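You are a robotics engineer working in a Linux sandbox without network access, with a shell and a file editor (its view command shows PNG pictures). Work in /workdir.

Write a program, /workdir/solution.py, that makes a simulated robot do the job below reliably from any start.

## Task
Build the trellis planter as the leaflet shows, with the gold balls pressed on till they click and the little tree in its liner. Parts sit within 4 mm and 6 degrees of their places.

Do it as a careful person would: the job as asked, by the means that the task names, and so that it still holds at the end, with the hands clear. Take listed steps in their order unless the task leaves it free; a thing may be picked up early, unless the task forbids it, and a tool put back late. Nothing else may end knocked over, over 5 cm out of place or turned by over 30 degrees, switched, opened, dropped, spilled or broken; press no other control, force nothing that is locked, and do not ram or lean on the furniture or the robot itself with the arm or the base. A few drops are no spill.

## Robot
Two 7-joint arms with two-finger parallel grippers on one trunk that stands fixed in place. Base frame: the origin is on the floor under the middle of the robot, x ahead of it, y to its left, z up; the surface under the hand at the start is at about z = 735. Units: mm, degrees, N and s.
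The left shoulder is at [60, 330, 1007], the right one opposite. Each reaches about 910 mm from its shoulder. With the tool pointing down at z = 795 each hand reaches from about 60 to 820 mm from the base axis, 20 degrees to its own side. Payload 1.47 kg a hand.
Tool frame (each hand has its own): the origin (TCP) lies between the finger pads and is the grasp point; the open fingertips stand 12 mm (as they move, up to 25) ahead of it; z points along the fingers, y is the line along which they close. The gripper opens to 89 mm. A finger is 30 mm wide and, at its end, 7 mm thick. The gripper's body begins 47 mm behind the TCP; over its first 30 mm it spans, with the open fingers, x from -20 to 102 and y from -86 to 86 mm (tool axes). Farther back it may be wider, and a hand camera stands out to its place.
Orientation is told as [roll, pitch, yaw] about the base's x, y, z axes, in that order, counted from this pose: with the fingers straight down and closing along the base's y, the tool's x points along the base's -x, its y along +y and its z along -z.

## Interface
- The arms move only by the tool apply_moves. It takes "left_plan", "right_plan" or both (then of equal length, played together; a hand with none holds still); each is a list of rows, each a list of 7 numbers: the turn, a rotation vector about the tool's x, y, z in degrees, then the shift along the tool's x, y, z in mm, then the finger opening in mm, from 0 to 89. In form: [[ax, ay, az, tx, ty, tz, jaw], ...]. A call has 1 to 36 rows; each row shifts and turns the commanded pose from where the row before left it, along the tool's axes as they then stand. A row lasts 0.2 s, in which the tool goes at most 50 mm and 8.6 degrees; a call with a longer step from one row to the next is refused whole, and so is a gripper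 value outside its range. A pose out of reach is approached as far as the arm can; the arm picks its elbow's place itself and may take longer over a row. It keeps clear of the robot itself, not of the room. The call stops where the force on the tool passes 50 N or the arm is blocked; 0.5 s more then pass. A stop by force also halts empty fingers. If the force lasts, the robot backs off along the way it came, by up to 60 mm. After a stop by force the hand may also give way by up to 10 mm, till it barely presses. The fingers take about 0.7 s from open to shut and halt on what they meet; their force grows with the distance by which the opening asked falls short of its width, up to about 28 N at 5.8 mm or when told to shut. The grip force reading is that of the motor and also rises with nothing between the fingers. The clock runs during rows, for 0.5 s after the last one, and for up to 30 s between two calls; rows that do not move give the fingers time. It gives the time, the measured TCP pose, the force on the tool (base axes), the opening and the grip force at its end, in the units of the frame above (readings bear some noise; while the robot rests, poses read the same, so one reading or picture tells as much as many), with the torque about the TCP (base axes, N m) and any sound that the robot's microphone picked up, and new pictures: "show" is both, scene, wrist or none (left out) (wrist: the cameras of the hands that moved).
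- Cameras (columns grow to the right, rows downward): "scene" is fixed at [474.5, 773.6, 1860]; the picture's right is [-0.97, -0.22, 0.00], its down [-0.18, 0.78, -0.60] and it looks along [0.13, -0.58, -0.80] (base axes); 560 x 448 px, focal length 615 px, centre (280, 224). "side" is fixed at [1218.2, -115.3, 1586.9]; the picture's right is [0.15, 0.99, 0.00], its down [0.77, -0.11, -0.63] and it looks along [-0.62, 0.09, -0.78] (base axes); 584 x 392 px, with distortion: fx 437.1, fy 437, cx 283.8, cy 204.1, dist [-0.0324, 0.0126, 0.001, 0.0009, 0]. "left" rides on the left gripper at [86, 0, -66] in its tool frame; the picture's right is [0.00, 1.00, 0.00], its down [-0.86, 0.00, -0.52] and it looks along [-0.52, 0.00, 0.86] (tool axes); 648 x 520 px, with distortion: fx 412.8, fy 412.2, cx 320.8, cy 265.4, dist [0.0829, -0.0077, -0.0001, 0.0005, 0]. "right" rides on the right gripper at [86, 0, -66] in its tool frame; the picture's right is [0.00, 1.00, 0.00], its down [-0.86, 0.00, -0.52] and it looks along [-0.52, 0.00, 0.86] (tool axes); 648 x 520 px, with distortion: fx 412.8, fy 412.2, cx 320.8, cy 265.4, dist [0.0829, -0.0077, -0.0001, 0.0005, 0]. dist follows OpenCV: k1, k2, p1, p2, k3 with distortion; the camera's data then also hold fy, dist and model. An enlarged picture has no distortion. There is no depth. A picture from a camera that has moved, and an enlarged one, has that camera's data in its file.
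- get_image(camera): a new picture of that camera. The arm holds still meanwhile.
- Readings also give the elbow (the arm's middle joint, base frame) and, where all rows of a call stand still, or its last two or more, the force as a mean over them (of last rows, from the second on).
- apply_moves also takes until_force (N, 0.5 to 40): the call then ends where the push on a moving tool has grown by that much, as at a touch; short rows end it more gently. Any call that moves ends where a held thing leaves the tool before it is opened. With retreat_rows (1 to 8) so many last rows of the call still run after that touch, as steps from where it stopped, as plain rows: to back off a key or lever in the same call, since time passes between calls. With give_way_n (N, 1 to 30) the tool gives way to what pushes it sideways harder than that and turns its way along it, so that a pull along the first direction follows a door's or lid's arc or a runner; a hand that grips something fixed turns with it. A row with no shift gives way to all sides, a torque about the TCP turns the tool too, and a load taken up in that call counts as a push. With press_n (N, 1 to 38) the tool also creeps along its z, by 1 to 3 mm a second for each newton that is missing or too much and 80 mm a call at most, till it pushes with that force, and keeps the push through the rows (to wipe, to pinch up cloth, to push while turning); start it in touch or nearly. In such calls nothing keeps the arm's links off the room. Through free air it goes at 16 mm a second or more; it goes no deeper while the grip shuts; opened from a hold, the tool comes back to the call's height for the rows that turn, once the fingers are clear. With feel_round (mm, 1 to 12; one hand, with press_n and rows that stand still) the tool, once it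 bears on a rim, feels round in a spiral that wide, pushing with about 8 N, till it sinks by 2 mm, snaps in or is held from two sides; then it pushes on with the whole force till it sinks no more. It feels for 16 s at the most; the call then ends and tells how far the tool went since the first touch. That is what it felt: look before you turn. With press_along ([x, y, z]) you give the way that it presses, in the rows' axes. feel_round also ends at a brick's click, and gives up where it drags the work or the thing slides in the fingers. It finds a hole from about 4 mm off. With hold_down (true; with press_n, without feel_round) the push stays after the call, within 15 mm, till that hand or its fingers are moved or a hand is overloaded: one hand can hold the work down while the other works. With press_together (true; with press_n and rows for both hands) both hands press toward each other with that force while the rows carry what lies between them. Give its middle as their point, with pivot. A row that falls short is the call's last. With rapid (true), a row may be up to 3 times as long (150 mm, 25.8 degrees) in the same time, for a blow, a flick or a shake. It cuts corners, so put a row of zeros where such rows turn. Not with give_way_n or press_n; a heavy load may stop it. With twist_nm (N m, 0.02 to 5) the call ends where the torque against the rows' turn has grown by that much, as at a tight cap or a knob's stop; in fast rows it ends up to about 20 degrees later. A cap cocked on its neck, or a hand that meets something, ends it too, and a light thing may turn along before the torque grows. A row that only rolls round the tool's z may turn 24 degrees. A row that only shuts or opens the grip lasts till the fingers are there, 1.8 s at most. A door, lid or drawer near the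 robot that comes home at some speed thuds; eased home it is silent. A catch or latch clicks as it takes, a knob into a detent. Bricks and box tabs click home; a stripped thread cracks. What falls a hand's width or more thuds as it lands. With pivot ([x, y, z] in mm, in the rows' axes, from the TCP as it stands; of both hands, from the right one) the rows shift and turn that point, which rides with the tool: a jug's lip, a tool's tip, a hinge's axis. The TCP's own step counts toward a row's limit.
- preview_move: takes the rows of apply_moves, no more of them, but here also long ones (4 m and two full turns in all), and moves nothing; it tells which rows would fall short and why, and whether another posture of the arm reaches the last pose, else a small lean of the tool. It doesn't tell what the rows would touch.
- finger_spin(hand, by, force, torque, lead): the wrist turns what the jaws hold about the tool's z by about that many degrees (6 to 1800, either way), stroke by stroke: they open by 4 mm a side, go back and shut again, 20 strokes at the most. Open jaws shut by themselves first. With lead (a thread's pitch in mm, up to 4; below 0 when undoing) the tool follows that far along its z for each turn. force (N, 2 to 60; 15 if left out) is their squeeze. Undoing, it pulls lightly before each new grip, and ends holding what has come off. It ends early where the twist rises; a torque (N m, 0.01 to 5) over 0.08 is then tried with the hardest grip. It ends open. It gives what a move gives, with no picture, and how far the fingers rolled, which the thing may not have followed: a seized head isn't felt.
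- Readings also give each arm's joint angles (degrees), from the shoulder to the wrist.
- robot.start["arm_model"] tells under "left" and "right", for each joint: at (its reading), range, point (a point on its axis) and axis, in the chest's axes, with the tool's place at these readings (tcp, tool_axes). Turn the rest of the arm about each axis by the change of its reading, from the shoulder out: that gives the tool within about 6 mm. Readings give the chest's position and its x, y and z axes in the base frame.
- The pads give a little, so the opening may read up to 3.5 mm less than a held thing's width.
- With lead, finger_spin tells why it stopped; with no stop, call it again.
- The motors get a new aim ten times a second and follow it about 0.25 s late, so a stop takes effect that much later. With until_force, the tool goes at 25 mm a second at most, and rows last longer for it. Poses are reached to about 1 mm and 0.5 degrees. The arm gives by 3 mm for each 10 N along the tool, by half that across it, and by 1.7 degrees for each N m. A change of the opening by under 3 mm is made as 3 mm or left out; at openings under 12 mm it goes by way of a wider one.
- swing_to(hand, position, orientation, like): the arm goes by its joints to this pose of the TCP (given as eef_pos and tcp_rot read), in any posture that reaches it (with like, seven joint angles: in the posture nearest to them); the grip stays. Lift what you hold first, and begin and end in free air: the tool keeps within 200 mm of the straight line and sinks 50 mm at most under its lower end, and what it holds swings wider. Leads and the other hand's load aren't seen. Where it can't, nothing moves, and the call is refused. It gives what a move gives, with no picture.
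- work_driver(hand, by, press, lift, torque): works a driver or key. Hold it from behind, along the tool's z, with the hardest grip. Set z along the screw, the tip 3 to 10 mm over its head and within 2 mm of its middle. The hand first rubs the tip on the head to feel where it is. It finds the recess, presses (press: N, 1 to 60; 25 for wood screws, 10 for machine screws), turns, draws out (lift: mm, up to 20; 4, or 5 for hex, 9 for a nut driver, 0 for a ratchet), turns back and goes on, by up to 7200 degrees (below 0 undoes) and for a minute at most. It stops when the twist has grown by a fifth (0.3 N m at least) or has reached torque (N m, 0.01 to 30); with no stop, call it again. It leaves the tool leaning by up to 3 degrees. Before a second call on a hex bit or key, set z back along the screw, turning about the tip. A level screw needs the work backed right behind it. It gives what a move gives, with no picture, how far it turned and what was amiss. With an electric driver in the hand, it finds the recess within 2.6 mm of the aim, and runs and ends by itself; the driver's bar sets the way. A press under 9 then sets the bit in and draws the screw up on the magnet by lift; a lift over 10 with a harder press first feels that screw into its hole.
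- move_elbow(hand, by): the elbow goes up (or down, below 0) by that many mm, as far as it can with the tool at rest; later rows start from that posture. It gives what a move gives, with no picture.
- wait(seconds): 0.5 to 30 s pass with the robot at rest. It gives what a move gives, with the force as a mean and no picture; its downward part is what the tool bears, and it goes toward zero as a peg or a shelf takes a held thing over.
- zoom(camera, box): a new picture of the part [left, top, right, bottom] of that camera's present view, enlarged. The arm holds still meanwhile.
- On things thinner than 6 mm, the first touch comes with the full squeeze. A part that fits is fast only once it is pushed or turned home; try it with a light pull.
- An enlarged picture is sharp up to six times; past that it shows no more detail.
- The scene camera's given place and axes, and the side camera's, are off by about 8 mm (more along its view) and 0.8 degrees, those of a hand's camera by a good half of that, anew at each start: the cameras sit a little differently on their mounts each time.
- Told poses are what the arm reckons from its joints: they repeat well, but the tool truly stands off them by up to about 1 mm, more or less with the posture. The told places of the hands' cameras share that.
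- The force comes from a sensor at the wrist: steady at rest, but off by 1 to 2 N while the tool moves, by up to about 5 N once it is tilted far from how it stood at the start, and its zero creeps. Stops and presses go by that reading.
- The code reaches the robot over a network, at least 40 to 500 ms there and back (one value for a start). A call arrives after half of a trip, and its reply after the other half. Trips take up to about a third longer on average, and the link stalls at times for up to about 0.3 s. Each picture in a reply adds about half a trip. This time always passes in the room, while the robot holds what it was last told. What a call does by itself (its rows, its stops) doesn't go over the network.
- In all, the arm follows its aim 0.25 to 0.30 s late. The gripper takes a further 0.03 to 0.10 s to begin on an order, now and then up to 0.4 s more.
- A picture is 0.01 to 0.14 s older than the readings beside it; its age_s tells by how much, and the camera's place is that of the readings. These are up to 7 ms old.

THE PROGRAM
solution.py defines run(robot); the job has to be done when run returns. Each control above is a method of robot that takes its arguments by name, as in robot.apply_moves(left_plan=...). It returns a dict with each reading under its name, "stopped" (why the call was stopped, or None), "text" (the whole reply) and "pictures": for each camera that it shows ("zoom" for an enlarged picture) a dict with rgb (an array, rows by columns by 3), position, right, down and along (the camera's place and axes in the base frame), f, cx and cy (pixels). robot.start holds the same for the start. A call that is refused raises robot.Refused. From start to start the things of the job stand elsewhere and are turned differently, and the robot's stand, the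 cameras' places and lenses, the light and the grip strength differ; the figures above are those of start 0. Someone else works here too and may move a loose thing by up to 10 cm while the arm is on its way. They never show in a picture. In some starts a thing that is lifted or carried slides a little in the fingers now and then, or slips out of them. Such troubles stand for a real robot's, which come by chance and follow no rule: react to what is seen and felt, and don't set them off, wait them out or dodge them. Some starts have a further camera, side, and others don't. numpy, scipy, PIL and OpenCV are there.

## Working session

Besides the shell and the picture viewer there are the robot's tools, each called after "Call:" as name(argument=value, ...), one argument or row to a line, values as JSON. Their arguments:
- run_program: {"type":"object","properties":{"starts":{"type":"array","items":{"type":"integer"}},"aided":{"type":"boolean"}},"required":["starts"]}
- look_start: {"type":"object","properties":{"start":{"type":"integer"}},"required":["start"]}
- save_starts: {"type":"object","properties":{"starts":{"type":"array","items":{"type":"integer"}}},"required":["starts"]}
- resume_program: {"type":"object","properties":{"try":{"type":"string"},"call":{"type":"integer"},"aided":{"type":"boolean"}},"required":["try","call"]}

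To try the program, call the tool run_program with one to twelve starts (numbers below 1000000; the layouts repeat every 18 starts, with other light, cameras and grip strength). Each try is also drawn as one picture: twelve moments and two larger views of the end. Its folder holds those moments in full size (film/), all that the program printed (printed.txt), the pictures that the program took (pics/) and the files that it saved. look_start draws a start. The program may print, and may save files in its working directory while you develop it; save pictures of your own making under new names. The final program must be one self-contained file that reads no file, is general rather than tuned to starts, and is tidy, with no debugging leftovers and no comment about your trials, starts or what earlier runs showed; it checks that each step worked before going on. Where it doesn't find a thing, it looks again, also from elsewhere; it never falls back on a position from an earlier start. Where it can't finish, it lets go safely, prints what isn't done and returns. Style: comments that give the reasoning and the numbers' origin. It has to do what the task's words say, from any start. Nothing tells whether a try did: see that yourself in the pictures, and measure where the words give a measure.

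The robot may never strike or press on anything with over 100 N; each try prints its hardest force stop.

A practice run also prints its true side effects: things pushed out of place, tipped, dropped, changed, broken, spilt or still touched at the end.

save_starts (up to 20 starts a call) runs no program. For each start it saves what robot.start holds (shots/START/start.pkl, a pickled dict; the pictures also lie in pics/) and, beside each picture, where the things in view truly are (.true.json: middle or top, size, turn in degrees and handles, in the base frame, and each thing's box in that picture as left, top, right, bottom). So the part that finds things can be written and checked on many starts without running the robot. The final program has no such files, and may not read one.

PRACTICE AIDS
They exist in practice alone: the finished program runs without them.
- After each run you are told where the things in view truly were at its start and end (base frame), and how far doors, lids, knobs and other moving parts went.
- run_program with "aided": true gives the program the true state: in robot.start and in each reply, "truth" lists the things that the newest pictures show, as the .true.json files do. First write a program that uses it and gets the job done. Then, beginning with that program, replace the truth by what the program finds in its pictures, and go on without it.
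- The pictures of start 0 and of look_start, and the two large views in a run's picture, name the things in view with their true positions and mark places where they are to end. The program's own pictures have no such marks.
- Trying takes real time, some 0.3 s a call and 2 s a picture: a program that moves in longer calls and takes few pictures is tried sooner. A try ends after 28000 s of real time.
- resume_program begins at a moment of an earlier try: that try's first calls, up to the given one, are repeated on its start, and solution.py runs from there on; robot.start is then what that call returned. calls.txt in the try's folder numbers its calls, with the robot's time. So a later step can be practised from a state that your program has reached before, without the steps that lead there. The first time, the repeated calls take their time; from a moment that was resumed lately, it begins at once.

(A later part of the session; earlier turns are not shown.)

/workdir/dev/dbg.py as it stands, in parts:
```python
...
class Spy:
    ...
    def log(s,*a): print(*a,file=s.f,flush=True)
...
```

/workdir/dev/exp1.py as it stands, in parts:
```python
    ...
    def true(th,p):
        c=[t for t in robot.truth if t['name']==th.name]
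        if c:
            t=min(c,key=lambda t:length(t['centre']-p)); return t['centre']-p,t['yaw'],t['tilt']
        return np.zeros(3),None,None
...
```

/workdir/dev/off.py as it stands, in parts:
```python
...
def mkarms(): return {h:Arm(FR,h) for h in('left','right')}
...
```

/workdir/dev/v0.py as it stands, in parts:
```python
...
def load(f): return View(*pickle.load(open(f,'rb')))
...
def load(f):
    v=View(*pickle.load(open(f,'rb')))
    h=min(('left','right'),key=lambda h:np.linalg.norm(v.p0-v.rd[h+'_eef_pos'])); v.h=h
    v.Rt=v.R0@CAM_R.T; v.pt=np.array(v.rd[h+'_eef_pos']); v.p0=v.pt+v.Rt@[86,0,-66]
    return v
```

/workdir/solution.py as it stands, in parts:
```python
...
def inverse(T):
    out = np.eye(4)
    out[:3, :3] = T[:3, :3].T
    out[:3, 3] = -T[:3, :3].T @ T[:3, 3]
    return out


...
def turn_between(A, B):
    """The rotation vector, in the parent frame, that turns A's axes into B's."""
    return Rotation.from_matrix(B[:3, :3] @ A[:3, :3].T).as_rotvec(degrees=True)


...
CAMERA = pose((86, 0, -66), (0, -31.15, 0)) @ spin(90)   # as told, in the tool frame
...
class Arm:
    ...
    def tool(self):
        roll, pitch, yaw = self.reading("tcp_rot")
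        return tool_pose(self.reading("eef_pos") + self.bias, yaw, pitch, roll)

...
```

```bash
cd /workdir && cat src/50_vision.py src/60_find.py dev/dbg.py
```

```text
# --------------------------------------------------------------------------
# Seeing: a part's known edges are laid over the pictures and moved till they fit
# --------------------------------------------------------------------------

def line(a, b, spacing=3.0):
    """Samples (point, direction) along a straight edge, off its very ends."""
    a, b = np.array(a, float), np.array(b, float)
    count = max(int(length(b - a) / spacing), 2)
    return np.c_[np.linspace(a, b, count + 2)[1:-1], np.tile(unit(b - a), (count, 1))]


def ring(middle, radius, count, normal=UP):
    u = unit(np.cross(normal, (0.6, 0.8, 0.01)))
    v = np.cross(normal, u)
    a = np.linspace(0, 2 * np.pi, count, endpoint=False)[:, None]
    return np.c_[middle + radius * (np.cos(a) * u + np.sin(a) * v), np.cos(a) * v - np.sin(a) * u]


def flanks(eye, low, high, spacing):
    """The two outlines of a cone between the circles low and high, each (radius, z)."""
    radius_at_eye = low[0] + (high[0] - low[0]) * (eye[2] - low[1]) / (high[1] - low[1])
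    if abs(radius_at_eye) >= length(eye[:2]):
        return np.zeros((0, 6))
    aside = np.degrees(np.arccos(radius_at_eye / length(eye[:2])))
    ends = [(radius, 0, z) for radius, z in (low, high)]
    return np.vstack([line(*carry(spin(heading(eye) + a), ends), spacing) for a in (aside, -aside)])


def horizon(eye, radius, height, count):
    """The outline of a sphere on the part's axis."""
    toward = eye - height * UP
    share = radius / length(toward)
    return ring(height * UP + toward * share ** 2, radius * np.sqrt(1 - share ** 2), count,
                unit(toward))


def repeated(edges, angles=(0, 90, 180, 270)):
    edges = np.vstack(edges)
    return np.vstack([np.c_[carry(spin(a), edges[:, :3]), carry(spin(a), edges[:, 3:])]
                      for a in angles])


def side(half, z, spacing):
    """One side of a level square round the axis."""
    return line((half, -half, z), (half, half, z), spacing)


GROOVE_HALF, CORE_HALF, TENON_HALF, PIN_RADIUS, FRAME = 3.0, 6.0, 6.7, 3.5, 9.0
CREASES = {
    "base": repeated([side(BASE_HALF, 0, 5),
                      repeated([side(SOCKET_HALF, 0, 3)]) + [CORNER, CORNER, 0, 0, 0, 0]]),
    "post": repeated(
        [line((POST_HALF, y, TENON), (POST_HALF, y, POST_TOP - 4), 6)
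         for y in (-GROOVE_HALF, GROOVE_HALF, POST_HALF)]
        + [line((POST_HALF, s * 4.5, z), (POST_HALF, s * POST_HALF, z), 1.5)
           for s in (-1, 1) for z in (TENON, POST_TOP)]
        + [line((CORE_HALF, -4, POST_TOP), (CORE_HALF, 4, POST_TOP), 2), side(TENON_HALF, 1.4, 2),
           line((TENON_HALF, TENON_HALF, 1), (TENON_HALF, TENON_HALF, TENON), 3)]),
    "panel": repeated(
        [line((-half, PANEL_FACE, z), (half, PANEL_FACE, z), 5) for half, z in (
            (PANEL_HALF, 0), (PANEL_HALF, PANEL_TOP),
            (PANEL_HALF - FRAME, FRAME - 1), (PANEL_HALF - FRAME, PANEL_TOP - FRAME + 1))]
        + [line((s * x, PANEL_FACE, z), (s * x, PANEL_FACE, PANEL_TOP - z), 5)
           for s in (-1, 1) for x, z in ((PANEL_HALF, 0), (PANEL_HALF - FRAME, FRAME))]
        # Seen edge on, only these short edges tell how far along its own plane it is.
        + [line((x, -1.7, z), (x, 1.7, z), 0.5) for x, z in (
            (PANEL_HALF, 0), (PANEL_HALF, PANEL_TOP))], (0, 180)),
    "rim": repeated([side(half, z, 4) for half in (RIM_HALF, RIM_INNER) for z in (0, RIM_THICK)]
                    + [ring((CORNER, CORNER, RIM_THICK), 4.3, 16)]),
    "ball": ring((0, 0, 0), NECK_RADIUS, 30),
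    "liner": np.vstack([ring((0, 0, LINER_TOP), LINER_RADIUS, 72),
                        ring((0, 0, 0), LINER_RADIUS - 2, 48)]),
    "tree": np.vstack([ring((0, 0, POT_TOP), POT_RADIUS, 60), ring((0, 0, 0), POT_RADIUS - 2, 48)]),
}
# What hides edges: finer than SOLIDS where that covers grooves or a taper.
OPAQUE = {
    **SOLIDS,
    "post": [box((0, 0, POST_TOP / 2), (CORE_HALF, CORE_HALF, POST_TOP / 2)),
             drum(PIN_RADIUS, POST_TOP, PIN_TOP - 2)]
    + [box((6.75 * a, 6.75 * b, TENON + WALL_TOP / 2), (3.75, 3.75, WALL_TOP / 2))
       for a in (-1, 1) for b in (-1, 1)],
    "liner": [drum(LINER_RADIUS - 2, 0, LINER_TOP), drum(LINER_RADIUS, LINER_TOP - 2, LINER_TOP)],
    "tree": [drum(POT_RADIUS - 2, 0, POT_TOP + 3), drum(POT_RADIUS, POT_TOP - 2, POT_TOP),
             *SOLIDS["tree"][1:]],
}


def edges_of(kind, eye):
    """Edge samples in the part's frame: its creases, and its round outlines as seen from eye."""
    found = [CREASES[kind]]
    if kind == "post":
        found += [flanks(eye, (PIN_RADIUS, POST_TOP), (PIN_RADIUS, PIN_TOP - 4), 2),
                  flanks(eye, (PIN_RADIUS, PIN_TOP - 4), (1.5, PIN_TOP), 1.5)]
    elif kind == "ball":    # it is faceted, so its outline is a little smaller than its girth
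        found += [flanks(eye, (NECK_RADIUS, 0), (NECK_RADIUS - 0.2, 11), 1.5),
                  horizon(eye, BALL_RADIUS - 0.15, BALL_MIDDLE, 48)]
    elif kind == "liner":
        found += [flanks(eye, (LINER_RADIUS - 2, 0), (LINER_RADIUS, LINER_TOP), 6)]
    elif kind == "tree":
        found += [flanks(eye, (POT_RADIUS - 2, 0), (POT_RADIUS, POT_TOP), 5),
                  flanks(eye, (6, POT_TOP + 15), (6, CROWN_MIDDLE - CROWN_RADIUS), 5),
                  horizon(eye, CROWN_RADIUS, CROWN_MIDDLE, 36)]
    return np.vstack(found)


def hidden(points, eye, solids, margin):
    """Which points the solids, grown by margin, hide from the eye."""
    rays = eye - points + 1e-9
    out = np.zeros(len(points), bool)
    for shape, middle, half in solids:
        start, half = points - middle, half + margin
        enter, leave = np.zeros(len(points)), np.ones(len(points))
        round_axes = {"box": 0, "drum": 2, "globe": 3}[shape]
        if round_axes:
            s, r = start[:, :round_axes], rays[:, :round_axes]
            a, b = (r * r).sum(1), (s * r).sum(1)
            root = np.sqrt(np.maximum(b * b - a * ((s * s).sum(1) - half[0] ** 2), 0))
            enter, leave = np.maximum(enter, (-b - root) / a), np.minimum(leave, (-b + root) / a)
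        for axis in range(round_axes - 3, 0):
            hits = (np.array([[-1], [1]]) * half[axis] - start[:, axis]) / rays[:, axis]
            enter, leave = np.maximum(enter, hits.min(0)), np.minimum(leave, hits.max(0))
        out |= enter < leave
    return out


def finger_solids(opening):
    tip, y = fingertip(opening), opening / 2
    return [box((0, s * (y + out), tip - back), half) for s in (-1, 1) for out, back, half in (
        (3.5, 19, (16, 3.5, 19)), (8, 25, (10, 7, 14)), (14, 55, (15, 12, 21)))]


def ramp(value, low, high):
    return np.clip((value - low) / (high - low), 0, 1).astype(np.float32)


def sample(image, pixels):
    """The image's values at pixels, an array of shape (rows, columns, 2); zero outside."""
    return cv2.remap(image, pixels.astype(np.float32), None, cv2.INTER_LINEAR)


class View:
    """A picture from a hand camera, with where that hand stood."""

    def __init__(self, picture, arm):
        self.arm, self.told = arm, shifted(arm.tool, -arm.bias)
        self.fingers = finger_solids(arm.width)
        self.focal = np.array([picture["f"], picture.get("fy", picture["f"])])
        self.centre = np.array([picture["cx"], picture["cy"]]) - 0.5
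        self.distortion = picture.get("dist", np.zeros(5))
        rgb = picture["rgb"].astype(np.float32)
        self.size = np.array(rgb.shape[1::-1])
        self.tone = 16 * np.sqrt(rgb + 8)       # evens out the contrast in light and shade

        # Which way edges run, as a doubled angle, so that light-dark equals dark-light.
        smooth = cv2.GaussianBlur(self.tone, (0, 0), 0.9)
        gx, gy = (cv2.Sobel(smooth, -1, *order, scale=1 / 8) for order in ((1, 0), (0, 1)))
        xx, yy, xy = (gx * gx).sum(2), (gy * gy).sum(2), (gx * gy).sum(2)
        self.grain = np.dstack([xx - yy, 2 * xy]) / (xx + yy + 16)[..., None]

        # Colours by channel ratios, which hold in any light. Each ramp lies between the
        # part's ratio and that of board or table.
        red, green, blue = np.log(cv2.GaussianBlur(rgb, (0, 0), 1.2) + 4).transpose(2, 0, 1)
        self.colours = {
            "green": ramp(green - red + 0.2 * (green - blue), 0.0, 0.08) * ramp(green - blue, 0.06, 0.14),
            "gold": ramp(red - blue, 0.8, 1.1) * ramp(red - green, 0.05, 0.15),
            "zinc": ramp(red - blue, 0.3, 0.12) * ramp(green - blue, 0.22, 0.12) * ramp(green, 5.2, 4.8)}

    @property
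    def tool(self):
        return shifted(self.told, self.arm.bias)

    @property
    def pose(self):
        return self.tool @ self.arm.camera

    def project(self, points, camera=None):
        """Pixels of points in the base frame; far outside for what is out of the lens's field."""
        q = carry(inverse(self.pose if camera is None else camera), points)
        x, y = (np.clip(q[..., i] / np.maximum(q[..., 2], 1e-3), -2, 2) for i in (0, 1))
        k1, k2, p1, p2, k3 = self.distortion
        r = x * x + y * y
        bulge = 1 + r * (k1 + r * (k2 + r * k3))
        return self.centre + self.focal * np.stack(
            [x * bulge + 2 * p1 * x * y + p2 * (r + 2 * x * x),
             y * bulge + 2 * p2 * x * y + p1 * (r + 2 * y * y)], -1)

    def sees(self, points):
        """Which points are in the picture and not behind the fingers."""
        pixels = self.project(points)
        return ((pixels > 4) & (pixels < self.size - 5)).all(1) & ~hidden(
            carry(inverse(self.tool), points), self.arm.camera[:3, 3], self.fingers, 0.8)

    def visible_edges(self, kind, T, others):
        eye = self.pose[:3, 3]
        own_eye = carry(inverse(T), eye)
        edges = edges_of(kind, own_eye)
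        edges = edges[~hidden(edges[:, :3], own_eye, OPAQUE[kind], -0.3)]
        points = carry(T, edges[:, :3])
        keep = self.sees(points)
        for other in others:
            back = inverse(other.pose)
            keep &= ~hidden(carry(back, points), carry(back, eye), OPAQUE[other.kind], -0.3)
        return edges[keep]

    def trace(self, edges, poses):
        """Pixels and unit normals of edge samples, for one pose or a stack of them."""
        turn = np.swapaxes(poses[..., :3, :3], -1, -2)
        points = edges[:, :3] @ turn + poses[..., None, :3, 3]
        pixels = self.project(points)
        along = unit(self.project(points + 0.2 * edges[:, 3:] @ turn) - pixels)
        return pixels, along[..., ::-1] * [1, -1]

    def nearest_edges(self, pixels, normals, reach):
        """Along each normal, the offset of the best colour step nearby, and whether there is one."""
        steps = np.arange(-reach - 2, reach + 2.1, 0.5)
        across = pixels[:, None] + steps[:, None] * normals[:, None]
        along = (normals[:, ::-1] * [1, -1])[:, None]
        profile = sum(sample(self.tone, np.clip(across + k * along, 0, self.size - 1))
                      for k in (-1.2, 0, 1.2)) / 3
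        slope = 2 * np.linalg.norm(
            ndimage.gaussian_filter1d(profile, 1.5, axis=1, order=1, mode="nearest"), axis=2)
        before, here, after = slope[:, :-2], slope[:, 1:-1], slope[:, 2:]
        merit = ((here >= before) & (here > after)) * np.sqrt(here) * np.exp(-(steps[1:-1] / reach) ** 2)
        best = np.arange(len(pixels)), merit.argmax(1)
        curve = np.minimum(before[best] - 2 * here[best] + after[best], -1e-6)
        offsets = steps[1:-1][best[1]] + 0.25 * (before[best] - after[best]) / curve
        found = (merit[best] > 0) & (here[best] > 2.5)      # grain alone stays under this
        return np.where(found, offsets, 0), found


class Match:
    """Finds a thing's pose in some views, starting from a guess.

    Changes of pose are six numbers: a shift along and a turn about the axes of frame.
    """

    def __init__(self, views, kind, guess, others=(), frame=None):
        self.views, self.kind, self.guess, self.others = views, kind, guess, others
        self.frame = pose(guess[:3, 3]) if frame is None else frame
        self.change = np.zeros(6)
        self.quality = 0.0      # the share of its visible edges that the pictures confirm
        self.count = 0          # how many edge samples are in view

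    def posed(self, changes):
        changes = np.atleast_2d(changes)
        moves = np.tile(np.eye(4), (len(changes), 1, 1))
        moves[:, :3, :3] = Rotation.from_rotvec(changes[:, 3:], degrees=True).as_matrix()
        moves[:, :3, 3] = changes[:, :3]
        return self.frame @ moves @ (inverse(self.frame) @ self.guess)

    @property
    def pose(self):
        return self.posed(self.change)[0]

    def in_sight(self):
        pairs = [(view, view.visible_edges(self.kind, self.pose, self.others)) for view in self.views]
        self.count = sum(len(edges) for _, edges in pairs)
        return [(view, edges) for view, edges in pairs if len(edges)]

    def scan(self, span, step):
        """Try a grid of changes, out to span in each of the six, and keep the best."""
        step = np.broadcast_to(step, 6)
        axes = [np.arange(-int(s / d), int(s / d) + 1) * d for s, d in zip(span, step)]
        changes = self.change + np.array(list(itertools.product(*axes)))
        poses, total = self.posed(changes), np.zeros(len(changes))
        for view, edges in self.in_sight():
            pixels, normals = view.trace(edges, poses)
            spacing = step[0] * view.focal[0] / length((view.pose - self.pose)[:3, 3])
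            grain = sample(cv2.GaussianBlur(view.grain, (0, 0), max(0.4 * spacing, 0.5)), pixels)
            nx, ny = normals[..., 0], normals[..., 1]
            total += (grain[..., 0] * (nx * nx - ny * ny) + grain[..., 1] * 2 * nx * ny).sum(1)
        if self.count:
            self.change = changes[total.argmax()]
        return self

    def refine(self, spread, reaches=(5, 3, 2, 2)):
        """Robust least squares on the edges' offsets; spread is how far off the guess may be."""
        prior = 1 / np.maximum(spread, 1e-3) ** 2
        for reach in reaches:
            poses = self.posed(self.change + np.vstack([np.zeros(6), 0.01 * np.eye(6)]))
            slopes, offsets = [np.zeros((0, 6))], [np.zeros(0)]
            for view, edges in self.in_sight():
                pixels, normals = view.trace(edges, poses)
                offset, found = view.nearest_edges(pixels[0], normals[0], reach)
                slopes.append(((pixels[1:] - pixels[0]) * normals[0]).sum(2).T[found] / 0.01)
                offsets.append(offset[found])
            J, offsets, step = np.vstack(slopes), np.concatenate(offsets), np.zeros(6)
            for scale in np.maximum(0.6 * reach * 0.7 ** np.arange(7), 0.6):
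                weights = 1 / (1 + ((offsets - J @ step) / scale) ** 2)
                step = np.linalg.solve(J.T @ (J * weights[:, None]) + np.diag(prior),
                                       J.T @ (weights * offsets) - prior * self.change)
            self.change = self.change + step
            self.quality = (np.abs(offsets - J @ step) < 1.2).sum() / max(self.count, 20)
        return self


def calibrate(arm, views, guess):
    """Find how the camera really sits on the hand, from views of the base. Returns the base's pose.

    The told mount is several mm off, and the sockets leave half a millimetre.
    """
    marks = np.array([(k * x, k * y, 0) for x, y in CORNERS for k in (0.8, BASE_HALF / CORNER)])
    seen = []
    for view in views:
        match = Match([view], "base", guess).scan((24, 24, 18, 0, 0, 3), (3, 3, 6, 1, 1, 3))
        if match.refine((20, 20, 20, 2, 2, 5), (10, 6, 3, 2, 2)).quality > 0.7:
            seen.append((view, view.project(carry(match.pose, marks))))
    if len(seen) < 3:
        return None

    def unpack(x):
        return CAMERA @ pose(x[:3], x[3:6]), guess @ pose(x[6:9], (0, 0, x[9]))

    def misfit(x):
        camera, base = unpack(x)
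        errors = [(view.project(carry(base, marks), view.tool @ camera) - pixels).ravel()
                  for view, pixels in seen]
        return np.concatenate(errors + [x[:3] / 20, x[3:6] / 2])

    arm.camera, base = unpack(optimize.least_squares(misfit, np.zeros(10)).x)
    return base



import pickle as _pk, time as _tm
np.set_printoptions(precision=1,suppress=True,linewidth=220)
class Spy:
    """development: logs every call and keeps the truth"""
    def __init__(s,robot):
        s.r=robot; s.start=robot.start; s.Refused=robot.Refused; s.n=0; s.truth=robot.start.get('truth'); s.f=open('log.txt','w'); s.time=0
    def log(s,*a): print(*a,file=s.f,flush=True)
    def __getattr__(s,name):
        def call(**kw):
            s.n+=1
            try: o=getattr(s.r,name)(**kw)
            except s.r.Refused as e:
                s.log(s.n,name,'REFUSED',e); raise
            s.truth=o.get('truth',s.truth)
            h=kw.get('hand') or ('left' if 'left_plan' in kw else 'right' if 'right_plan' in kw else None)
            if h and 'time_s' in o:
                s.time=o['time_s']
                ex={k:v for k,v in o.items() if not k.startswith(('left_','right_','chest','stopped')) and 'joints allow' not in k and k not in('text','pictures','truth','time_s')}
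                s.log(s.n,name[:5],h[0],o['time_s'],len(kw.get(h+'_plan',[])),o[h+'_eef_pos'],o[h+'_tcp_rot'],'F',o[h+'_contact_force'],o[h+'_ft_torque'],'w',o[h+'_width'],o[h+'_finger_force'],'q',np.round(o[h+'_joint angles']).astype(int),(o['stopped'] or '').replace("the force on the tool changed by as much as was asked; the commanded pose now lies on the row's line, as far along as the tool got",'TOUCH'),ex or '')
            return o
        return call
```

```bash
cd /workdir && cat dev/exp1.py dev/fake.py dev/off.py dev/t4.py dev/sect.sh dev/mont.py
```

```text
NAMES={'grooved post':('post',68),'trellis panel':('panel',49),'planter rim':('rim',4.0),'zinc liner':('liner',60),'silk box tree':('tree',108),'ball finial':('ball',16)}
def run(robot):
    robot=Spy(robot); log=robot.log
    arms=[Arm(robot,'left'),Arm(robot,'right')]; bench=Bench()
    for t in robot.start['truth']:
        if t['name'] in NAMES and t['tilt']<10:
            k,h=NAMES[t['name']]; th=Thing(k,pose(np.array(t['centre'])-[0,0,h],(0,0,t['yaw']))); th.name=t['name']; bench.things.append(th)
            if k in('post','panel'): bench.things.append(Thing(k+' rack',pose(th.position,(0,0,0 if k=='post' else 90))))
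    y0=bench.all('rim')[0].position[1]
    bench.base=Thing('base',pose((615,y0,767))); bench.things.append(bench.base)
    for a in arms: a.swing_to_rest()
    def shot(a,tag,**kw):
        a.reply=robot.wait(seconds=0.5); o=robot.get_image(camera=a.name)
        _pk.dump((o['pictures'][a.name],{k:v for k,v in a.reply.items() if k!='pictures'},dict(hand=a.name,truth=o['truth'],things=[(t.kind,t.pose) for t in bench.things],**kw)),open(f'{robot.n:03d}_{tag}.pkl','wb'))
    def true(th,p):
        c=[t for t in robot.truth if t['name']==th.name]
        if c:
            t=min(c,key=lambda t:length(t['centre']-p)); return t['centre']-p,t['yaw'],t['tilt']
        return np.zeros(3),None,None
    def use(a):
        for b in arms:
            if b is not a and length((b.aim-b.rest)[:3,3])>5: b.follow(bench.route(b,b.rest)); b.swing_to_rest()
    for a in arms:
        use(a)
        for i,(yaw,tilt) in enumerate([(180,10),(180-a.side*90,0),(180-a.side*160,0)]):
            T=backed(tool_pose((615,y0,767),yaw,tilt)@pose((20,0,0)),115); a.follow(bench.route(a,a.within_reach(T))); shot(a,'cal')
    for kind in SEATS:
        while bench.loose(kind):
            t0=_tm.time()
            table={(i,j):best_plan(bench,arms,th,bench.base.pose@s,ENTRY[kind]+(50 if kind in('liner','tree') else 12)) for i,th in enumerate(bench.loose(kind)) for j,s in enumerate(bench.free_seats(kind))}
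            n=len(bench.loose(kind))
            perm=min(itertools.permutations(range(len(bench.free_seats(kind))),n),key=lambda p:sum(table[i,j].cost if table[i,j] else 99 for i,j in enumerate(p)))
            ps=[table[i,j] for i,j in enumerate(perm) if table[i,j]]
            if not ps: print('no plan',kind); break
            plan=min(ps,key=lambda p:p.cost); a,th,g=plan.arm,plan.thing,plan.grip; mid=(0,0,NAMES[th.name][1])
            log('PLAN',kind,a.name,th.position,'->',plan.goal[:3,3],'tilt',g.tilt,'cost',round(plan.cost,2),'cpu',round(_tm.time()-t0,1))
            try:
                use(a); a.jaw=float(g.opening)
                a.follow(bench.route(a,shifted(plan.pick,plan.way_in*70))); shot(a,kind+'_pre',pose=th.pose)
                d=true(th,carry(th.pose,mid)); log('pre',d)
                if length(d[0])>3:
                    print('MOVED',kind,d); th.pose=pose(th.position+d[0],(0,0,d[1])); continue
                a.go(shifted(plan.pick,plan.way_in*45),settle=0)
                if kind=='rim':
                    low=(plan.pick[2,3]+fingertip(g.width)*plan.pick[2,2]-15*abs(plan.pick[2,0]))
                    up=UP*(th.position[2]+1.2-low); out=unit(th.pose[:3,:3]@(g.point*[1,1,0]))*7
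                    a.go(shifted(plan.pick,up),step=5,until_force=6); a.set_jaw(0); a.go(shifted(a.aim,out),step=3); a.set_jaw(g.opening); th.pose=shifted(th.pose,out)
                a.go(plan.pick,step=5,until_force=8); a.set_jaw(0)
                held=inverse(g.pose)
                a.go(shifted(a.aim,30*(th.pose@plan.lean)[:3,2]),step=6); shot(a,kind+'_lift',held=held); log('lift',true(th,carry(a.tool@held,mid)))
                P=plan.goal@g.pose
                a.follow(bench.route(a,shifted(P,UP*(ENTRY[kind]+10)),(th,held))); shot(a,kind+'_hover',held=held,goal=plan.goal)
                d=true(th,carry(a.tool@held,mid)); log('hover',d)
                if length(d[0])>2.5 or (d[2] or 0)>1: print('SLIP',kind,d,a.width)
                if length(d[0])>15: raise Trouble('lost')
                if length(d[0])>2.5: P=shifted(P,-d[0])
                st=a.go(shifted(P,UP*max(ENTRY[kind]-10,-3)),step=1.5,until_force=4,settle=0)
                if not st and ENTRY[kind]>30: st=a.go(shifted(P,UP*8),step=5,until_force=5,settle=0)
                if not st: st=a.go(shifted(P,-UP*4),step=1.2,until_force=4)
                log('down to',a.tool[2,3]-P[2,3])
                if kind=='ball':
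                    for i in range(6):
                        a.go(shifted(a.aim,-UP*1.5),step=1)
                        if a.force[2]>24: break
                    a.go(shifted(P,UP*(a.tool[2,3]-P[2,3])))
                shot(a,kind+'_in',held=held,goal=plan.goal)
                a.set_jaw(max(g.width+8,12) if kind!='tree' else 80); a.go(shifted(a.aim,plan.way_out*65),step=12); th.pose=plan.goal; th.seat=inverse(bench.base.pose)@plan.goal
                shot(a,kind+'_done',goal=plan.goal); d=true(th,carry(th.pose,mid)); log('done',d)
                if length(d[0])>2.5: print('BAD',kind,d)
            except Trouble as e:
                print('TROUBLE',kind,e); log('TROUBLE',e); return
import sys,pickle,json,glob,time,os; sys.path.insert(0,'/workdir')
import numpy as np, solution as S
from scipy.spatial.transform import Rotation
class Fake:
    class Refused(Exception): pass
    def __init__(s,n):
        s.start=pickle.load(open(f'/workdir/shots/{n}/start.pkl','rb')); th={}
        for f in glob.glob(f'/workdir/shots/{n}/pics/*.true.json'):
            for t in json.load(open(f))['things']: th[(t['name'],tuple(t['centre']))]=t
        s.start['truth']=list(th.values()); s.T={h:S.tool_pose(s.start[h+'_eef_pos'],0) for h in('left','right')}; s.o=dict(s.start)
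    def rd(s):
        s.o=dict(s.o)
        for h,T in s.T.items(): s.o[h+'_eef_pos']=T[:3,3].round(1).tolist(); s.o[h+'_tcp_rot']=Rotation.from_matrix((T@S.FINGERS_DOWN)[:3,:3]).as_euler('xyz',degrees=True).round(1).tolist()
        return s.o
    def apply_moves(s,left_plan=None,right_plan=None,**k):
        for h,p in(('left',left_plan),('right',right_plan)):
            for r in p or []:
                assert S.length(r[:3])<=8.6 and S.length(r[3:6])<=50
                s.T[h]=s.T[h]@S.pose(r[3:6],r[:3]); s.o[h+'_width']=r[6]; s.o['time_s']+=.2
        s.o['time_s']+=.8
        return s.rd()
    def swing_to(s,hand,position,orientation,like): s.T[hand]=S.tool_pose(position,orientation[2]); return s.rd()
    def wait(s,**k): return s.rd()
    def get_image(s,camera): return {'pictures':{camera:None},'truth':[]}
os.makedirs('/tmp/fake',exist_ok=True); os.chdir('/tmp/fake')
for n in sys.argv[1:]:
    f=Fake(int(n)); t=time.time(); S.run(f); print('start',n,'robot time',f.o['time_s'],'cpu',time.time()-t); os.system('grep PLAN log.txt')
import sys,os,glob,pickle,time,json
src=''.join(open(f).read() for f in sorted(glob.glob('/workdir/src/[1-6]*.py')))
open('/tmp/lib.py','w').write(src); sys.path.insert(0,'/tmp')
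from lib import *
np.set_printoptions(precision=1,suppress=True,linewidth=220)
class FR: start=pickle.load(open('/workdir/shots/0/start.pkl','rb'))
def mkarms(): return {h:Arm(FR,h) for h in('left','right')}
def loadv(f,arms):
    pic,rd,meta=pickle.load(open(f,'rb')); a=arms[meta['hand']]; a.reply=rd
    if not isinstance(pic['rgb'],np.ndarray) or pic['rgb'].ndim<3: pic['rgb']=cv2.imdecode(pic['rgb'],1)
    v=View(pic,a); v.meta=meta; v.rgb=pic['rgb']; v.name=os.path.basename(f); return v
def draw(v,items,others=(),crop=True,size=400):
    S=3; im=cv2.resize((255*(v.rgb/255.)**0.7).astype(np.uint8),None,fx=S,fy=S,interpolation=cv2.INTER_CUBIC); allp=[]
    for kind,T,col in items:
        e=v.visible_edges(kind,T,[o for o in others if o.pose is not T])
        if len(e):
            p,_=v.trace(e,T); allp.append(p)
            for q in p: cv2.circle(im,(int((q[0]+.5)*S),int((q[1]+.5)*S)),2 if crop else 3,col,-1)
    if crop and allp:
        p=np.vstack(allp)*S; c=(p.min(0)+p.max(0))/2; h=(p.max(0)-p.min(0)).max()/2+30
        im=cv2.getRectSubPix(im,(int(2*h),int(2*h)),tuple(c)); im=cv2.resize(im,(size,size),interpolation=cv2.INTER_AREA)
    else: im=cv2.resize(im,(size,size if crop else size*520//648),interpolation=cv2.INTER_AREA)
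    im=np.ascontiguousarray(im[::-1,::-1]); cv2.putText(im,v.name[:-4],(3,14),0,0.5,(255,255,0)); return im
def sheet(ims,f,cols=4):
    while len(ims)%cols: ims=ims+[ims[0]*0]
    cv2.imwrite(f,np.vstack([np.hstack(ims[i:i+cols]) for i in range(0,len(ims),cols)])[...,::-1])
from off import *
run,y0=sys.argv[1],float(sys.argv[2]); arms=mkarms()
V=[loadv(f,arms) for f in sorted(glob.glob(run+'/*cal.pkl'))]
for h,a in arms.items():
    t=time.time(); b=calibrate(a,[v for v in V if v.arm is a],pose((620,y0+6,767),(0,0,2))); d=inverse(CAMERA)@a.camera
    print(h,b[:3,3],d[:3,3],turn_between(np.eye(4),d)*10,time.time()-t); a.bias=np.array([615,y0,767])-b[:3,3]
H={'post':68,'panel':49,'rim':4.5,'liner':60,'tree':108,'ball':16.5}
ims=[]
for f in sorted(glob.glob(run+'/*_pre.pkl')+glob.glob(run+'/*_hover.pkl')):
    v=loadv(f,arms); m=v.meta; kind=v.name.split('_')[1]; t=time.time()
    if 'pre' in f:
        own=m['pose']; oth=[Thing(k,T) for k,T in m['things'] if not(k==kind and np.allclose(T,own))]
        M=Match([v],kind,shifted(own,(3,-2,0)),oth).scan((9,9,0,0,0,4),(1.5,1.5,1,1,1,2)).refine((5,5,1,1,1,5))
    else:
        oth=[]; M=Match([v],kind,v.tool@m['held'],frame=v.tool@pose((0,0,8))).scan((4,1,4,0,4,0),1).refine((2,1,2,1,2,1))
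    c=carry(M.pose,(0,0,H[kind])); tr=min(m['truth'],key=lambda t:length(t['centre']-c))
    print(v.name,'q %.2f'%M.quality,M.count,M.change,'vs truth',c-tr['centre'],'tilt %.1f'%angle(M.pose[:3,2],UP),tr['tilt'],'%.1fs'%(time.time()-t))
    ims.append((kind+f[-7:],draw(v,[(kind,M.pose,(255,0,255))],oth)))
sheet(list(dict(ims[::-1]).values())[::-1],'/workdir/dev/a.png')
#!/bin/bash
# sect.sh run n : n-th PLAN section
awk -v n=$2 '/^PLAN/{c++} c==n' $1/log.txt | sed 's/apply //; s/, / /g; s/ q \[[^]]*\]//' | cut -c1-${3:-220}
import sys,pickle
from PIL import Image
out=sys.argv[1]; cols=int(sys.argv[2]); sc=float(sys.argv[3]); rot=int(sys.argv[4]); fs=sys.argv[5:]
ims=[]
for f in fs:
    im=Image.fromarray(pickle.load(open(f,'rb'))[0]['rgb']) if f.endswith('pkl') else Image.open(f).convert('RGB')
    if rot: im=im.rotate(180)
    ims.append(im.resize((int(im.width*sc),int(im.height*sc)),Image.LANCZOS))
w=max(i.width for i in ims);h=max(i.height for i in ims)
W=Image.new('RGB',(w*cols,h*((len(ims)+cols-1)//cols)))
for i,im in enumerate(ims): W.paste(im,((i%cols)*w,(i//cols)*h))
W.save(out)
```

View /workdir/start0/pics/000_side.png

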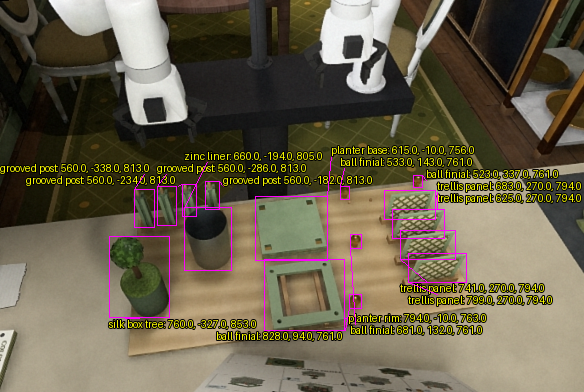

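View /workdir/start0/pics/000_scene.png

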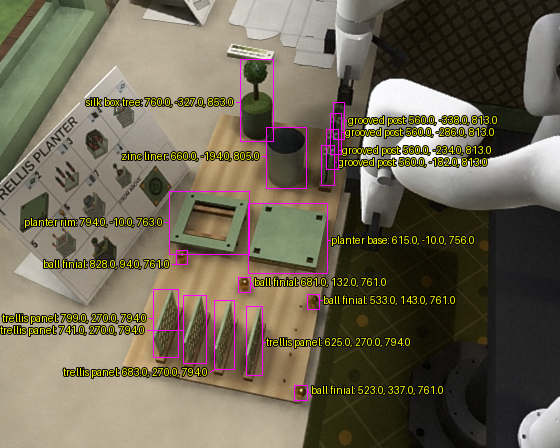

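```bash
cd /workdir && cat dev/summ.py; python3 - <<'E'
import json,glob,numpy as np
for n in range(18):
    th={}
    for f in glob.glob(f'/workdir/shots/{n}/pics/*.true.json'):
        for t in json.load(open(f))['things']: th[(t['name'],tuple(t['centre']))]=t
    T=list(th.values())
    y0=[t for t in T if t['name']=='planter rim'][0]['centre'][1]
    f=lambda nm:' '.join('(%d,%d,%d%s)'%(t['centre'][0],t['centre'][1],t['centre'][2],' T%d y%d'%(t['tilt'],t['yaw']) if t['tilt']>10 else '') for t in T if t['name']==nm)
    print(n,'y0',y0,'B',f('ball finial'),'L',f('zinc liner'),'T',f('silk box tree'))
print(set(t['name'] for t in T))
E
ls runs/005_start0 | head -20; ls runs/003_start0 runs/004_start0
```

```text
import json,pickle,glob,sys
for s in range(18):
    th={}
    for f in sorted(glob.glob(f'shots/{s}/pics/*.true.json')):
        for t in json.load(open(f))['things']:
            th[(t['name'],tuple(t.get('centre',t.get('top',[]))))]=t
    st=pickle.load(open(f'shots/{s}/start.pkl','rb'))
    print('---',s,st['left_eef_pos'],st['right_eef_pos'],st['chest position'],'side' in st['pictures'])
    seen=set()
    for k in sorted(th):
        t=th[k]
        if t['name'] in('grooved post','trellis panel'):
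            if t['name'] in seen: continue
            seen.add(t['name'])
        print('  ',*[b for a,b in t.items() if a not in('box',)])
0 y0 -10.0 B (523,337,761) (533,143,761) (681,132,761) (828,94,761) L (660,-194,805) T (760,-327,853)
1 y0 90.0 B (680,218,761) (720,273,761) (663,266,761) (764,231,761) L (792,-85,805) T (667,-64,853)
2 y0 -10.0 B (739,135,761) (584,233,761) (525,213,761) (585,109,761) L (705,-164,805) T (648,-339,853)
3 y0 -10.0 B (647,189,761) (582,184,761) (697,118,761) (608,129,761) L (672,-185,805) T (709,-493,775 T89 y-5)
4 y0 -10.0 B (596,114,761) (531,450,746 T79 y-132) (521,140,761) (670,133,761) L (834,-167,805) T (693,-364,853)
5 y0 90.0 B (640,241,761) (578,368,761) (655,287,761) (526,205,761) L (814,-130,805) T (640,-136,853)
6 y0 -110.0 B (682,51,761) (636,327,746 T79 y25) (771,9,761) (601,1,761) L (697,-266,805) T (779,-430,853)
7 y0 -10.0 B (729,101,761) (682,116,761) (847,177,761) (625,146,761) L (701,-160,805) T (735,-342,853)
8 y0 -60.0 B (626,397,746 T79 y-156) (574,179,761) (541,309,751) (774,309,751) L (685,-244,805) T (743,-411,853)
9 y0 -10.0 B (662,169,761) (731,121,761) (528,97,761) (806,100,761) L (750,-159,805) T (685,-317,853)
10 y0 90.0 B (606,459,751) (632,279,761) (729,233,761) (521,-20,761) L (666,-101,805) T (794,-154,853)
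11 y0 -10.0 B (544,341,761) (618,190,761) (594,94,761) (743,140,761) L (801,-266,805) T (644,-338,853)
12 y0 90.0 B (585,386,761) (566,195,761) (709,258,761) (607,-55,761) L (738,-62,805) T (684,-240,853)
13 y0 -10.0 B (524,341,761) (604,368,746 T79 y-178) (598,182,761) (663,168,761) L (797,-269,805) T (652,-350,853)
14 y0 -10.0 B (709,154,761) (835,227,761) (621,442,746 T79 y148) (573,347,761) L (734,-160,805) T (690,-342,853)
15 y0 -60.0 B (548,383,746 T79 y-148) (589,90,761) (664,75,761) (512,138,751) L (707,-210,805) T (723,-393,853)
16 y0 40.0 B (615,176,761) (730,200,761) (534,141,761) (588,280,761) L (788,-152,805) T (643,-285,853)
17 y0 90.0 B (683,219,761) (630,225,761) (849,445,761) (660,270,761) L (671,-56,805) T (705,-394,775 T89 y-9)
{'ball finial', 'silk box tree', 'planter base', 'zinc liner', 'trellis panel', 'grooved post', 'planter rim'}
005_cal.pkl
008_cal.pkl
011_cal.pkl
016_cal.pkl
019_cal.pkl
022_cal.pkl
025_post_pre.pkl
031_post_lift.pkl
035_post_hover.pkl
039_post_in.pkl
043_post_done.pkl
046_post_pre.pkl
052_post_lift.pkl
055_post_hover.pkl
059_post_in.pkl
063_post_done.pkl
066_post_pre.pkl
072_post_lift.pkl
075_post_hover.pkl
078_post_in.pkl
runs/003_start0:
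ballA.pkl
ballAz.pkl
cal_left0.pkl
cal_left1.pkl
cal_left2.pkl
cal_left3.pkl
cal_left4.pkl
cal_left5.pkl
cal_left6.pkl
cal_right0.pkl
cal_right1.pkl
cal_right2.pkl
cal_right3.pkl
cal_right4.pkl
cal_right5.pkl
cal_right6.pkl
calls.txt
film
film.png
fin_left0.pkl
fin_left24.pkl
fin_left50.pkl
fin_left89.pkl
fin_right0.pkl
fin_right24.pkl
fin_right50.pkl
fin_right89.pkl
finz_left.pkl
finz_right.pkl
linerA.pkl
linerAz.pkl
panelA.pkl
panelAz.pkl
panelB.pkl
panelBz.pkl
panelC.pkl
panelCz.pkl
pics
postA.pkl
postAz.pkl
postB.pkl
postBz.pkl
printed.txt
rimA.pkl
rimAz.pkl
rimB.pkl
rimBz.pkl
solution.py
treeA.pkl
treeAz.pkl

runs/004_start0:
calls.txt
done.pkl
film
film.png
g_30.pkl
g_5.pkl
g_89.pkl
g_side.pkl
grip.pkl
held.pkl
over.pkl
overz.pkl
pics
pre.pkl
printed.txt
solution.py
watch.pkl
watchz.pkl
watchz2.pkl
```

```bash
cd /workdir && python3 - <<'E'
import pickle,numpy as np,sys
sys.path.insert(0,'dev')
for f in ('ballA','ballAz'):
    p,rd=pickle.load(open(f'runs/003_start0/{f}.pkl','rb'))[:2]
    print({k:(v.shape if k=='rgb' else v) for k,v in p.items()})
from off import *
arms=mkarms()
for f in sorted(glob.glob('runs/005_start0/*.pkl'))[:12]:
    pic,rd,meta=pickle.load(open(f,'rb')); a=arms[meta['hand']]; a.reply=rd
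    C=np.eye(4); C[:3,0]=pic['right']; C[:3,1]=pic['down']; C[:3,2]=pic['along']; C[:3,3]=pic['position']
    d=inverse(a.tool@CAMERA)@C
    print(meta['hand'],(d[:3,3]*10).round(),(turn_between(np.eye(4),d)*100).round())
E
grep -A1 PLAN runs/005_start1/log.txt | grep -v '^--' | sed 's/F \[.*w/w/; s/, / /g' | cut -c1-150; grep -n zoom runs/003_start0/solution.py | head -3
```

```text
{'position': array([531.8, 133.8, 805. ]), 'right': array([-0.0048,  1.    , -0.0019]), 'down': array([0.4035, 0.0037, 0.915 ]), 'along': array([ 0.915 ,  0.0037, -0.4035]), 'f': 412.8, 'cx': 320.8, 'cy': 265.4, 'fy': 412.2, 'dist': array([ 0.0829, -0.0077, -0.0001,  0.0005,  0.    ]), 'model': 'radial', 'age_s': 0.051, 'rgb': (520, 648, 3)}
{'position': array([531.8, 133.8, 805. ]), 'right': array([-0.0049,  1.    , -0.0019]), 'down': array([0.4035, 0.0037, 0.915 ]), 'along': array([ 0.915 ,  0.0037, -0.4035]), 'f': 1999.9, 'cx': 356.6, 'cy': 3.5, 'age_s': 0.025, 'rgb': (520, 648, 3)}
left [-15.  -4.  -5.] [ 4. -3. -5.]
left [ 1. 10.  6.] [-4.  1. -8.]
left [15.  2. -1.] [-6.  3.  1.]
right [  3. -12. -13.] [ 6. -5. -4.]
right [15.  5. -5.] [11.  4.  1.]
right [ 3. 12. -5.] [ 4.  5. -4.]
right [14.  3. -8.] [ 5.  3. -3.]
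right [13.  1. -8.] [ 4.  2. -1.]
right [-10.  -1. -12.] [-4. -2. -4.]
right [-11.  -3.  -7.] [-9. -5. -3.]
right [ -8.  -3. -12.] [-9. -5. -5.]
right [11.  1. -6.] [ 4.  3. -2.]
PLAN post right [ 560. -238.  745.] -> [557.  32. 751.] tilt 0 cost 0.0 cpu 1.4
23 apply r 59.1 23 [560.4 -238.6 918.4] [0.1 -0.1 -90.0] w 32.8 0.1 q [-37  16  52 113 -14  58 -69]  
PLAN post left [560. -82. 745.] -> [673. 148. 751.] tilt 0 cost 0.11 cpu 0.9
43 apply r 94.9 26 [400.7 -421.3 1066.2] [0.0 0.0 -179.9] w 29.2 0.0 q [-27 -25   9 124   4  80 -19]  
PLAN post right [ 560. -186.  745.] -> [557. 148. 751.] tilt 10 cost 0.5 cpu 0.5
65 apply l 136.2 23 [401.2 420.3 1067.1] [0.1 -0.1 179.9] w 29.2 0.0 q [ -6 -25  -7 124  -3  80 -12]  
PLAN post left [ 560. -134.  745.] -> [673.  32. 751.] tilt -10 cost 1.11 cpu 0.2
87 apply r 177.9 30 [400.4 -420.8 1066.1] [0.2 0.0 179.9] w 29.2 0.0 q [ 14 -27 -22 124 -10  81  -5]  
PLAN panel left [625. 370. 745.] -> [615. 148. 767.] tilt 0 cost 0.0 cpu 0.6
109 apply l 217.5 19 [624.0 368.3 904.2] [-0.2 0.0 -90.1] w 23.9 0.0 q [-19  22  18  99  -8  60  91]  
PLAN panel left [683. 370. 745.] -> [557.  90. 767.] tilt 0 cost 0.0 cpu 0.4
130 apply l 255.0 19 [682.7 367.8 903.7] [-0.1 0.0 -90.3] w 24.8 0.1 q [-15  34  16  81 -10  66  92]  
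PLAN panel left [741. 370. 745.] -> [615.  32. 767.] tilt 0 cost 0.03 cpu 0.2
149 apply l 290.2 34 [740.2 368.8 903.6] [-0.2 -0.2 -90.0] w 24.8 0.1 q [-9 49 12 55 -9 76 90]  
PLAN panel left [799. 370. 745.] -> [673.  90. 767.] tilt 0 cost 3.03 cpu 0.0
168 apply l 320.9 23 [783.7 367.9 903.1] [5.4 0.0 -90.2] w 24.8 0.1 q [ -8  58  12  41 -10  76  90]  
PLAN rim left [794.  90. 759.] -> [615.  90. 867.] tilt 10 cost 1.71 cpu 0.1
187 apply l 351.0 24 [778.3 148.5 848.0] [0.1 9.9 -180.0] w 30.0 0.0 q [  4  60  24  51 -26  64  25]  
PLAN ball left [720. 273. 745.] -> [557. 148. 876.] tilt 0 cost 0.14 cpu 5.0
211 apply l 393.6 15 [720.1 271.2 850.1] [0.0 0.0 98.8] w 38.0 0.1 q [-18  52  39  69 -32  69 -61]  
PLAN ball left [663. 266. 745.] -> [557.  32. 876.] tilt 0 cost 0.14 cpu 3.2
238 apply l 443.0 30 [663.1 264.1 851.1] [0.0 0.1 126.8] w 37.6 0.0 q [-19  37  32  90 -22  59 -34]  
PLAN ball left [680. 218. 745.] -> [673. 148. 876.] tilt -10 cost 0.88 cpu 1.4
265 apply l 489.0 36 [690.3 227.1 848.5] [0.1 -9.9 -133.3] w 37.6 0.0 q [-4 46 17 70 -5 70 57]  
PLAN ball left [764. 231. 745.] -> [673.  32. 876.] tilt 10 cost 0.92 cpu 0.2
293 apply l 531.9 27 [756.4 241.1 849.8] [0.1 10.0 118.0] w 38.0 0.2 q [-13  54  31  64 -18  62 -49]  
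30:    def zoom(s,cam,box,name):
31:        o=s.r.zoom(camera=cam,box=[int(b) for b in box]); s.save(name,o['pictures']['zoom']); return o
53:        b.zoom(h,[220,230,436,403],f'finz_{h}')
```

```bash
cd /workdir && python3 - <<'E'
import pickle,re,numpy as np
for n in range(18):
    s=pickle.load(open(f'shots/{n}/start.pkl','rb')); print(n,s['chest position'],np.round(s['chest axes'][0],3),s['left_eef_pos'],s['right_eef_pos'])
L=[l for l in open('runs/005_start1/log.txt') if re.match(r'\d+ apply',l)]
import glob
d=[]
for f in sorted(glob.glob('runs/005_start1/*.pkl')):
    pic,rd,m=pickle.load(open(f,'rb')); n=int(f.split('/')[-1][:3])-2
    l=[x for x in L if x.startswith(f'{n} ')]
    if l: d.append(np.r_[rd[m['hand']+'_eef_pos'],rd[m['hand']+'_tcp_rot']]-np.concatenate([eval(x) for x in re.findall(r'\[[^]]*\]',l[0])[:2]]))
d=(np.array(d)+180)%360-180; print(np.abs(d).max(0),d.std(0).round(2))
E
dev/sect.sh runs/005_start1 10 170
```

```text
0 [-0.1, 0.2, 1007.3] [1. 0. 0.] [444.7, 127.3, 1036.3] [539.1, -247.8, 1003.4]
1 [-0.0, -0.1, 1007.0] [1. 0. 0.] [539.6, 306.1, 1001.6] [425.1, -182.5, 1047.3]
2 [-0.1, -0.1, 1006.9] [1. 0. 0.] [455.0, 662.3, 1053.9] [338.9, -617.7, 1090.9]
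3 [-0.0, -0.1, 1006.9] [1. 0. 0.] [433.0, 161.5, 1052.0] [405.5, -223.1, 1055.4]
4 [-0.0, -0.1, 1007.1] [1. 0. 0.] [444.4, 674.1, 1036.9] [347.4, -608.7, 1084.3]
5 [0.0, 0.2, 1007.0] [1. 0. 0.] [325.0, 630.1, 1029.8] [432.9, -163.1, 1060.8]
6 [-0.1, 0.1, 1006.9] [1. 0. 0.] [445.8, 121.7, 1053.3] [426.8, -292.4, 1064.7]
7 [-0.0, 0.1, 1007.0] [1. 0. 0.] [373.6, 579.1, 1089.7] [451.9, -290.8, 1038.8]
8 [-0.1, -0.0, 1007.1] [1. 0. 0.] [482.3, 625.8, 994.9] [518.1, -333.0, 1009.5]
9 [-0.0, -0.0, 1007.0] [1. 0. 0.] [423.2, 188.2, 1085.4] [331.9, -623.7, 1087.4]
10 [0.0, -0.0, 1007.0] [1. 0. 0.] [329.6, 626.4, 1035.0] [434.7, -159.7, 1063.0]
11 [0.0, -0.1, 1006.9] [1. 0. 0.] [451.8, 100.2, 1027.2] [413.4, -208.0, 1071.9]
12 [-0.2, -0.1, 1006.9] [1. 0. 0.] [449.0, 233.3, 1081.1] [429.9, -173.0, 1043.3]
13 [-0.0, 0.3, 1007.0] [1. 0. 0.] [550.0, 222.4, 996.1] [582.4, -266.9, 1001.7]
14 [-0.1, -0.2, 1007.0] [1. 0. 0.] [453.6, 663.6, 1079.6] [421.9, -190.1, 1073.9]
15 [-0.0, 0.0, 1007.1] [1. 0. 0.] [486.7, 620.2, 1003.2] [457.8, -331.2, 1031.5]
16 [0.1, 0.2, 1007.2] [1. 0. 0.] [353.5, 602.2, 1044.9] [436.7, -152.3, 1032.3]
17 [-0.0, 0.1, 1006.9] [1. 0. 0.] [329.7, 625.3, 1094.7] [437.2, -152.0, 1017.9]
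[1.  0.2 0.3 0.1 0.1 0.1] [0.2  0.07 0.15 0.02 0.03 0.02]
PLAN ball left [720. 273. 745.] -> [557. 148. 876.] tilt 0 cost 0.14 cpu 5.0
211 l 393.6 15 [720.1 271.2 850.1] [0.0 0.0 98.8] F [0.1 0.3 -0.4] [-0.05 0.01 -0.01] w 38.0 0.1  
pre (array([0. 0. 0.]) 69.0 0)
214 l 395.8 1 [720.3 271.2 825.3] [0.0 0.0 98.7] F [0.2 0.2 -0.5] [-0.05 0.05 0.0] w 38.0 0.1  
215 l 398.8 12 [719.9 271.6 780.3] [0.0 0.0 98.8] F [0.2 0.5 -0.2] [-0.08 0.03 0.0] w 38.0 0.2  
216 l 400.0 1 [719.9 271.6 780.3] [0.0 0.0 98.8] F [0.0 0.4 -0.1] [-0.07 0.01 0.0] w 23.5 28.3  
217 l 402.2 8 [720.5 271.4 810.6] [0.0 0.0 98.8] F [0.2 0.2 -0.3] [-0.04 0.03 0.0] w 23.5 27.6  
lift (array([-0.4  1.6  1.5]) 69.0 0)
220 l 411.1 35 [557.0 147.0 932.2] [0.0 0.1 -90.2] F [0.3 0.6 -0.1] [-0.1 0.05 0.0] w 23.5 27.7  
hover (array([-0.1 -2.   1.6]) -121.0 0)
223 l 415.9 15 [557.5 148.1 912.9] [0.1 0.1 -90.2] F [0.0 1.0 2.6] [-0.06 0.04 0.0] w 23.5 27.7  
224 l 417.6 7 [557.9 147.7 913.0] [0.3 0.1 -90.2] F [0.0 0.8 0.5] [-0.09 0.05 -0.01] w 23.5 27.6 stopped in row 5 (left hand): TOUCH 
down to 2.6999696629748087
225 l 419.0 4 [557.6 148.6 912.8] [0.0 0.1 -90.2] F [0.1 0.7 3.3] [-0.06 0.04 -0.01] w 23.5 28.2  
226 l 420.4 4 [557.5 148.5 912.8] [0.1 0.1 -90.2] F [0.2 1.0 4.6] [-0.08 0.03 -0.01] w 23.5 27.6  
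227 l 421.8 4 [558.3 148.1 912.5] [0.1 0.1 -90.2] F [-0.5 1.4 7.3] [-0.09 0.07 0.0] w 23.5 27.8  
228 l 423.2 4 [558.7 147.7 912.5] [0.2 0.1 -90.2] F [-0.7 1.5 8.9] [-0.09 0.09 0.01] w 23.5 28.3  
229 l 424.6 4 [558.7 148.2 912.4] [0.3 0.0 -90.2] F [-0.8 1.3 11.3] [-0.07 0.12 0.0] w 23.5 28.3  
230 l 426.0 4 [558.8 147.6 912.3] [0.4 0.0 -90.3] F [-1.1 1.6 13.0] [-0.1 0.09 0.0] w 23.5 27.9  
231 l 427.2 3 [557.0 148.6 912.7] [-0.1 0.1 -90.2] F [0.6 0.6 0.4] [-0.1 0.04 0.0] w 23.5 27.8  
234 l 429.4 1 [557.0 148.6 912.7] [-0.1 0.1 -90.2] F [0.4 0.6 -0.2] [-0.09 0.07 -0.01] w 31.5 0.0  
235 l 431.6 8 [557.2 148.6 977.8] [-0.1 0.1 -90.3] F [0.2 0.5 -0.2] [-0.08 0.03 0.0] w 31.5 0.1  
done (array([ 0. -1.  2.]) -121.0 0)
```

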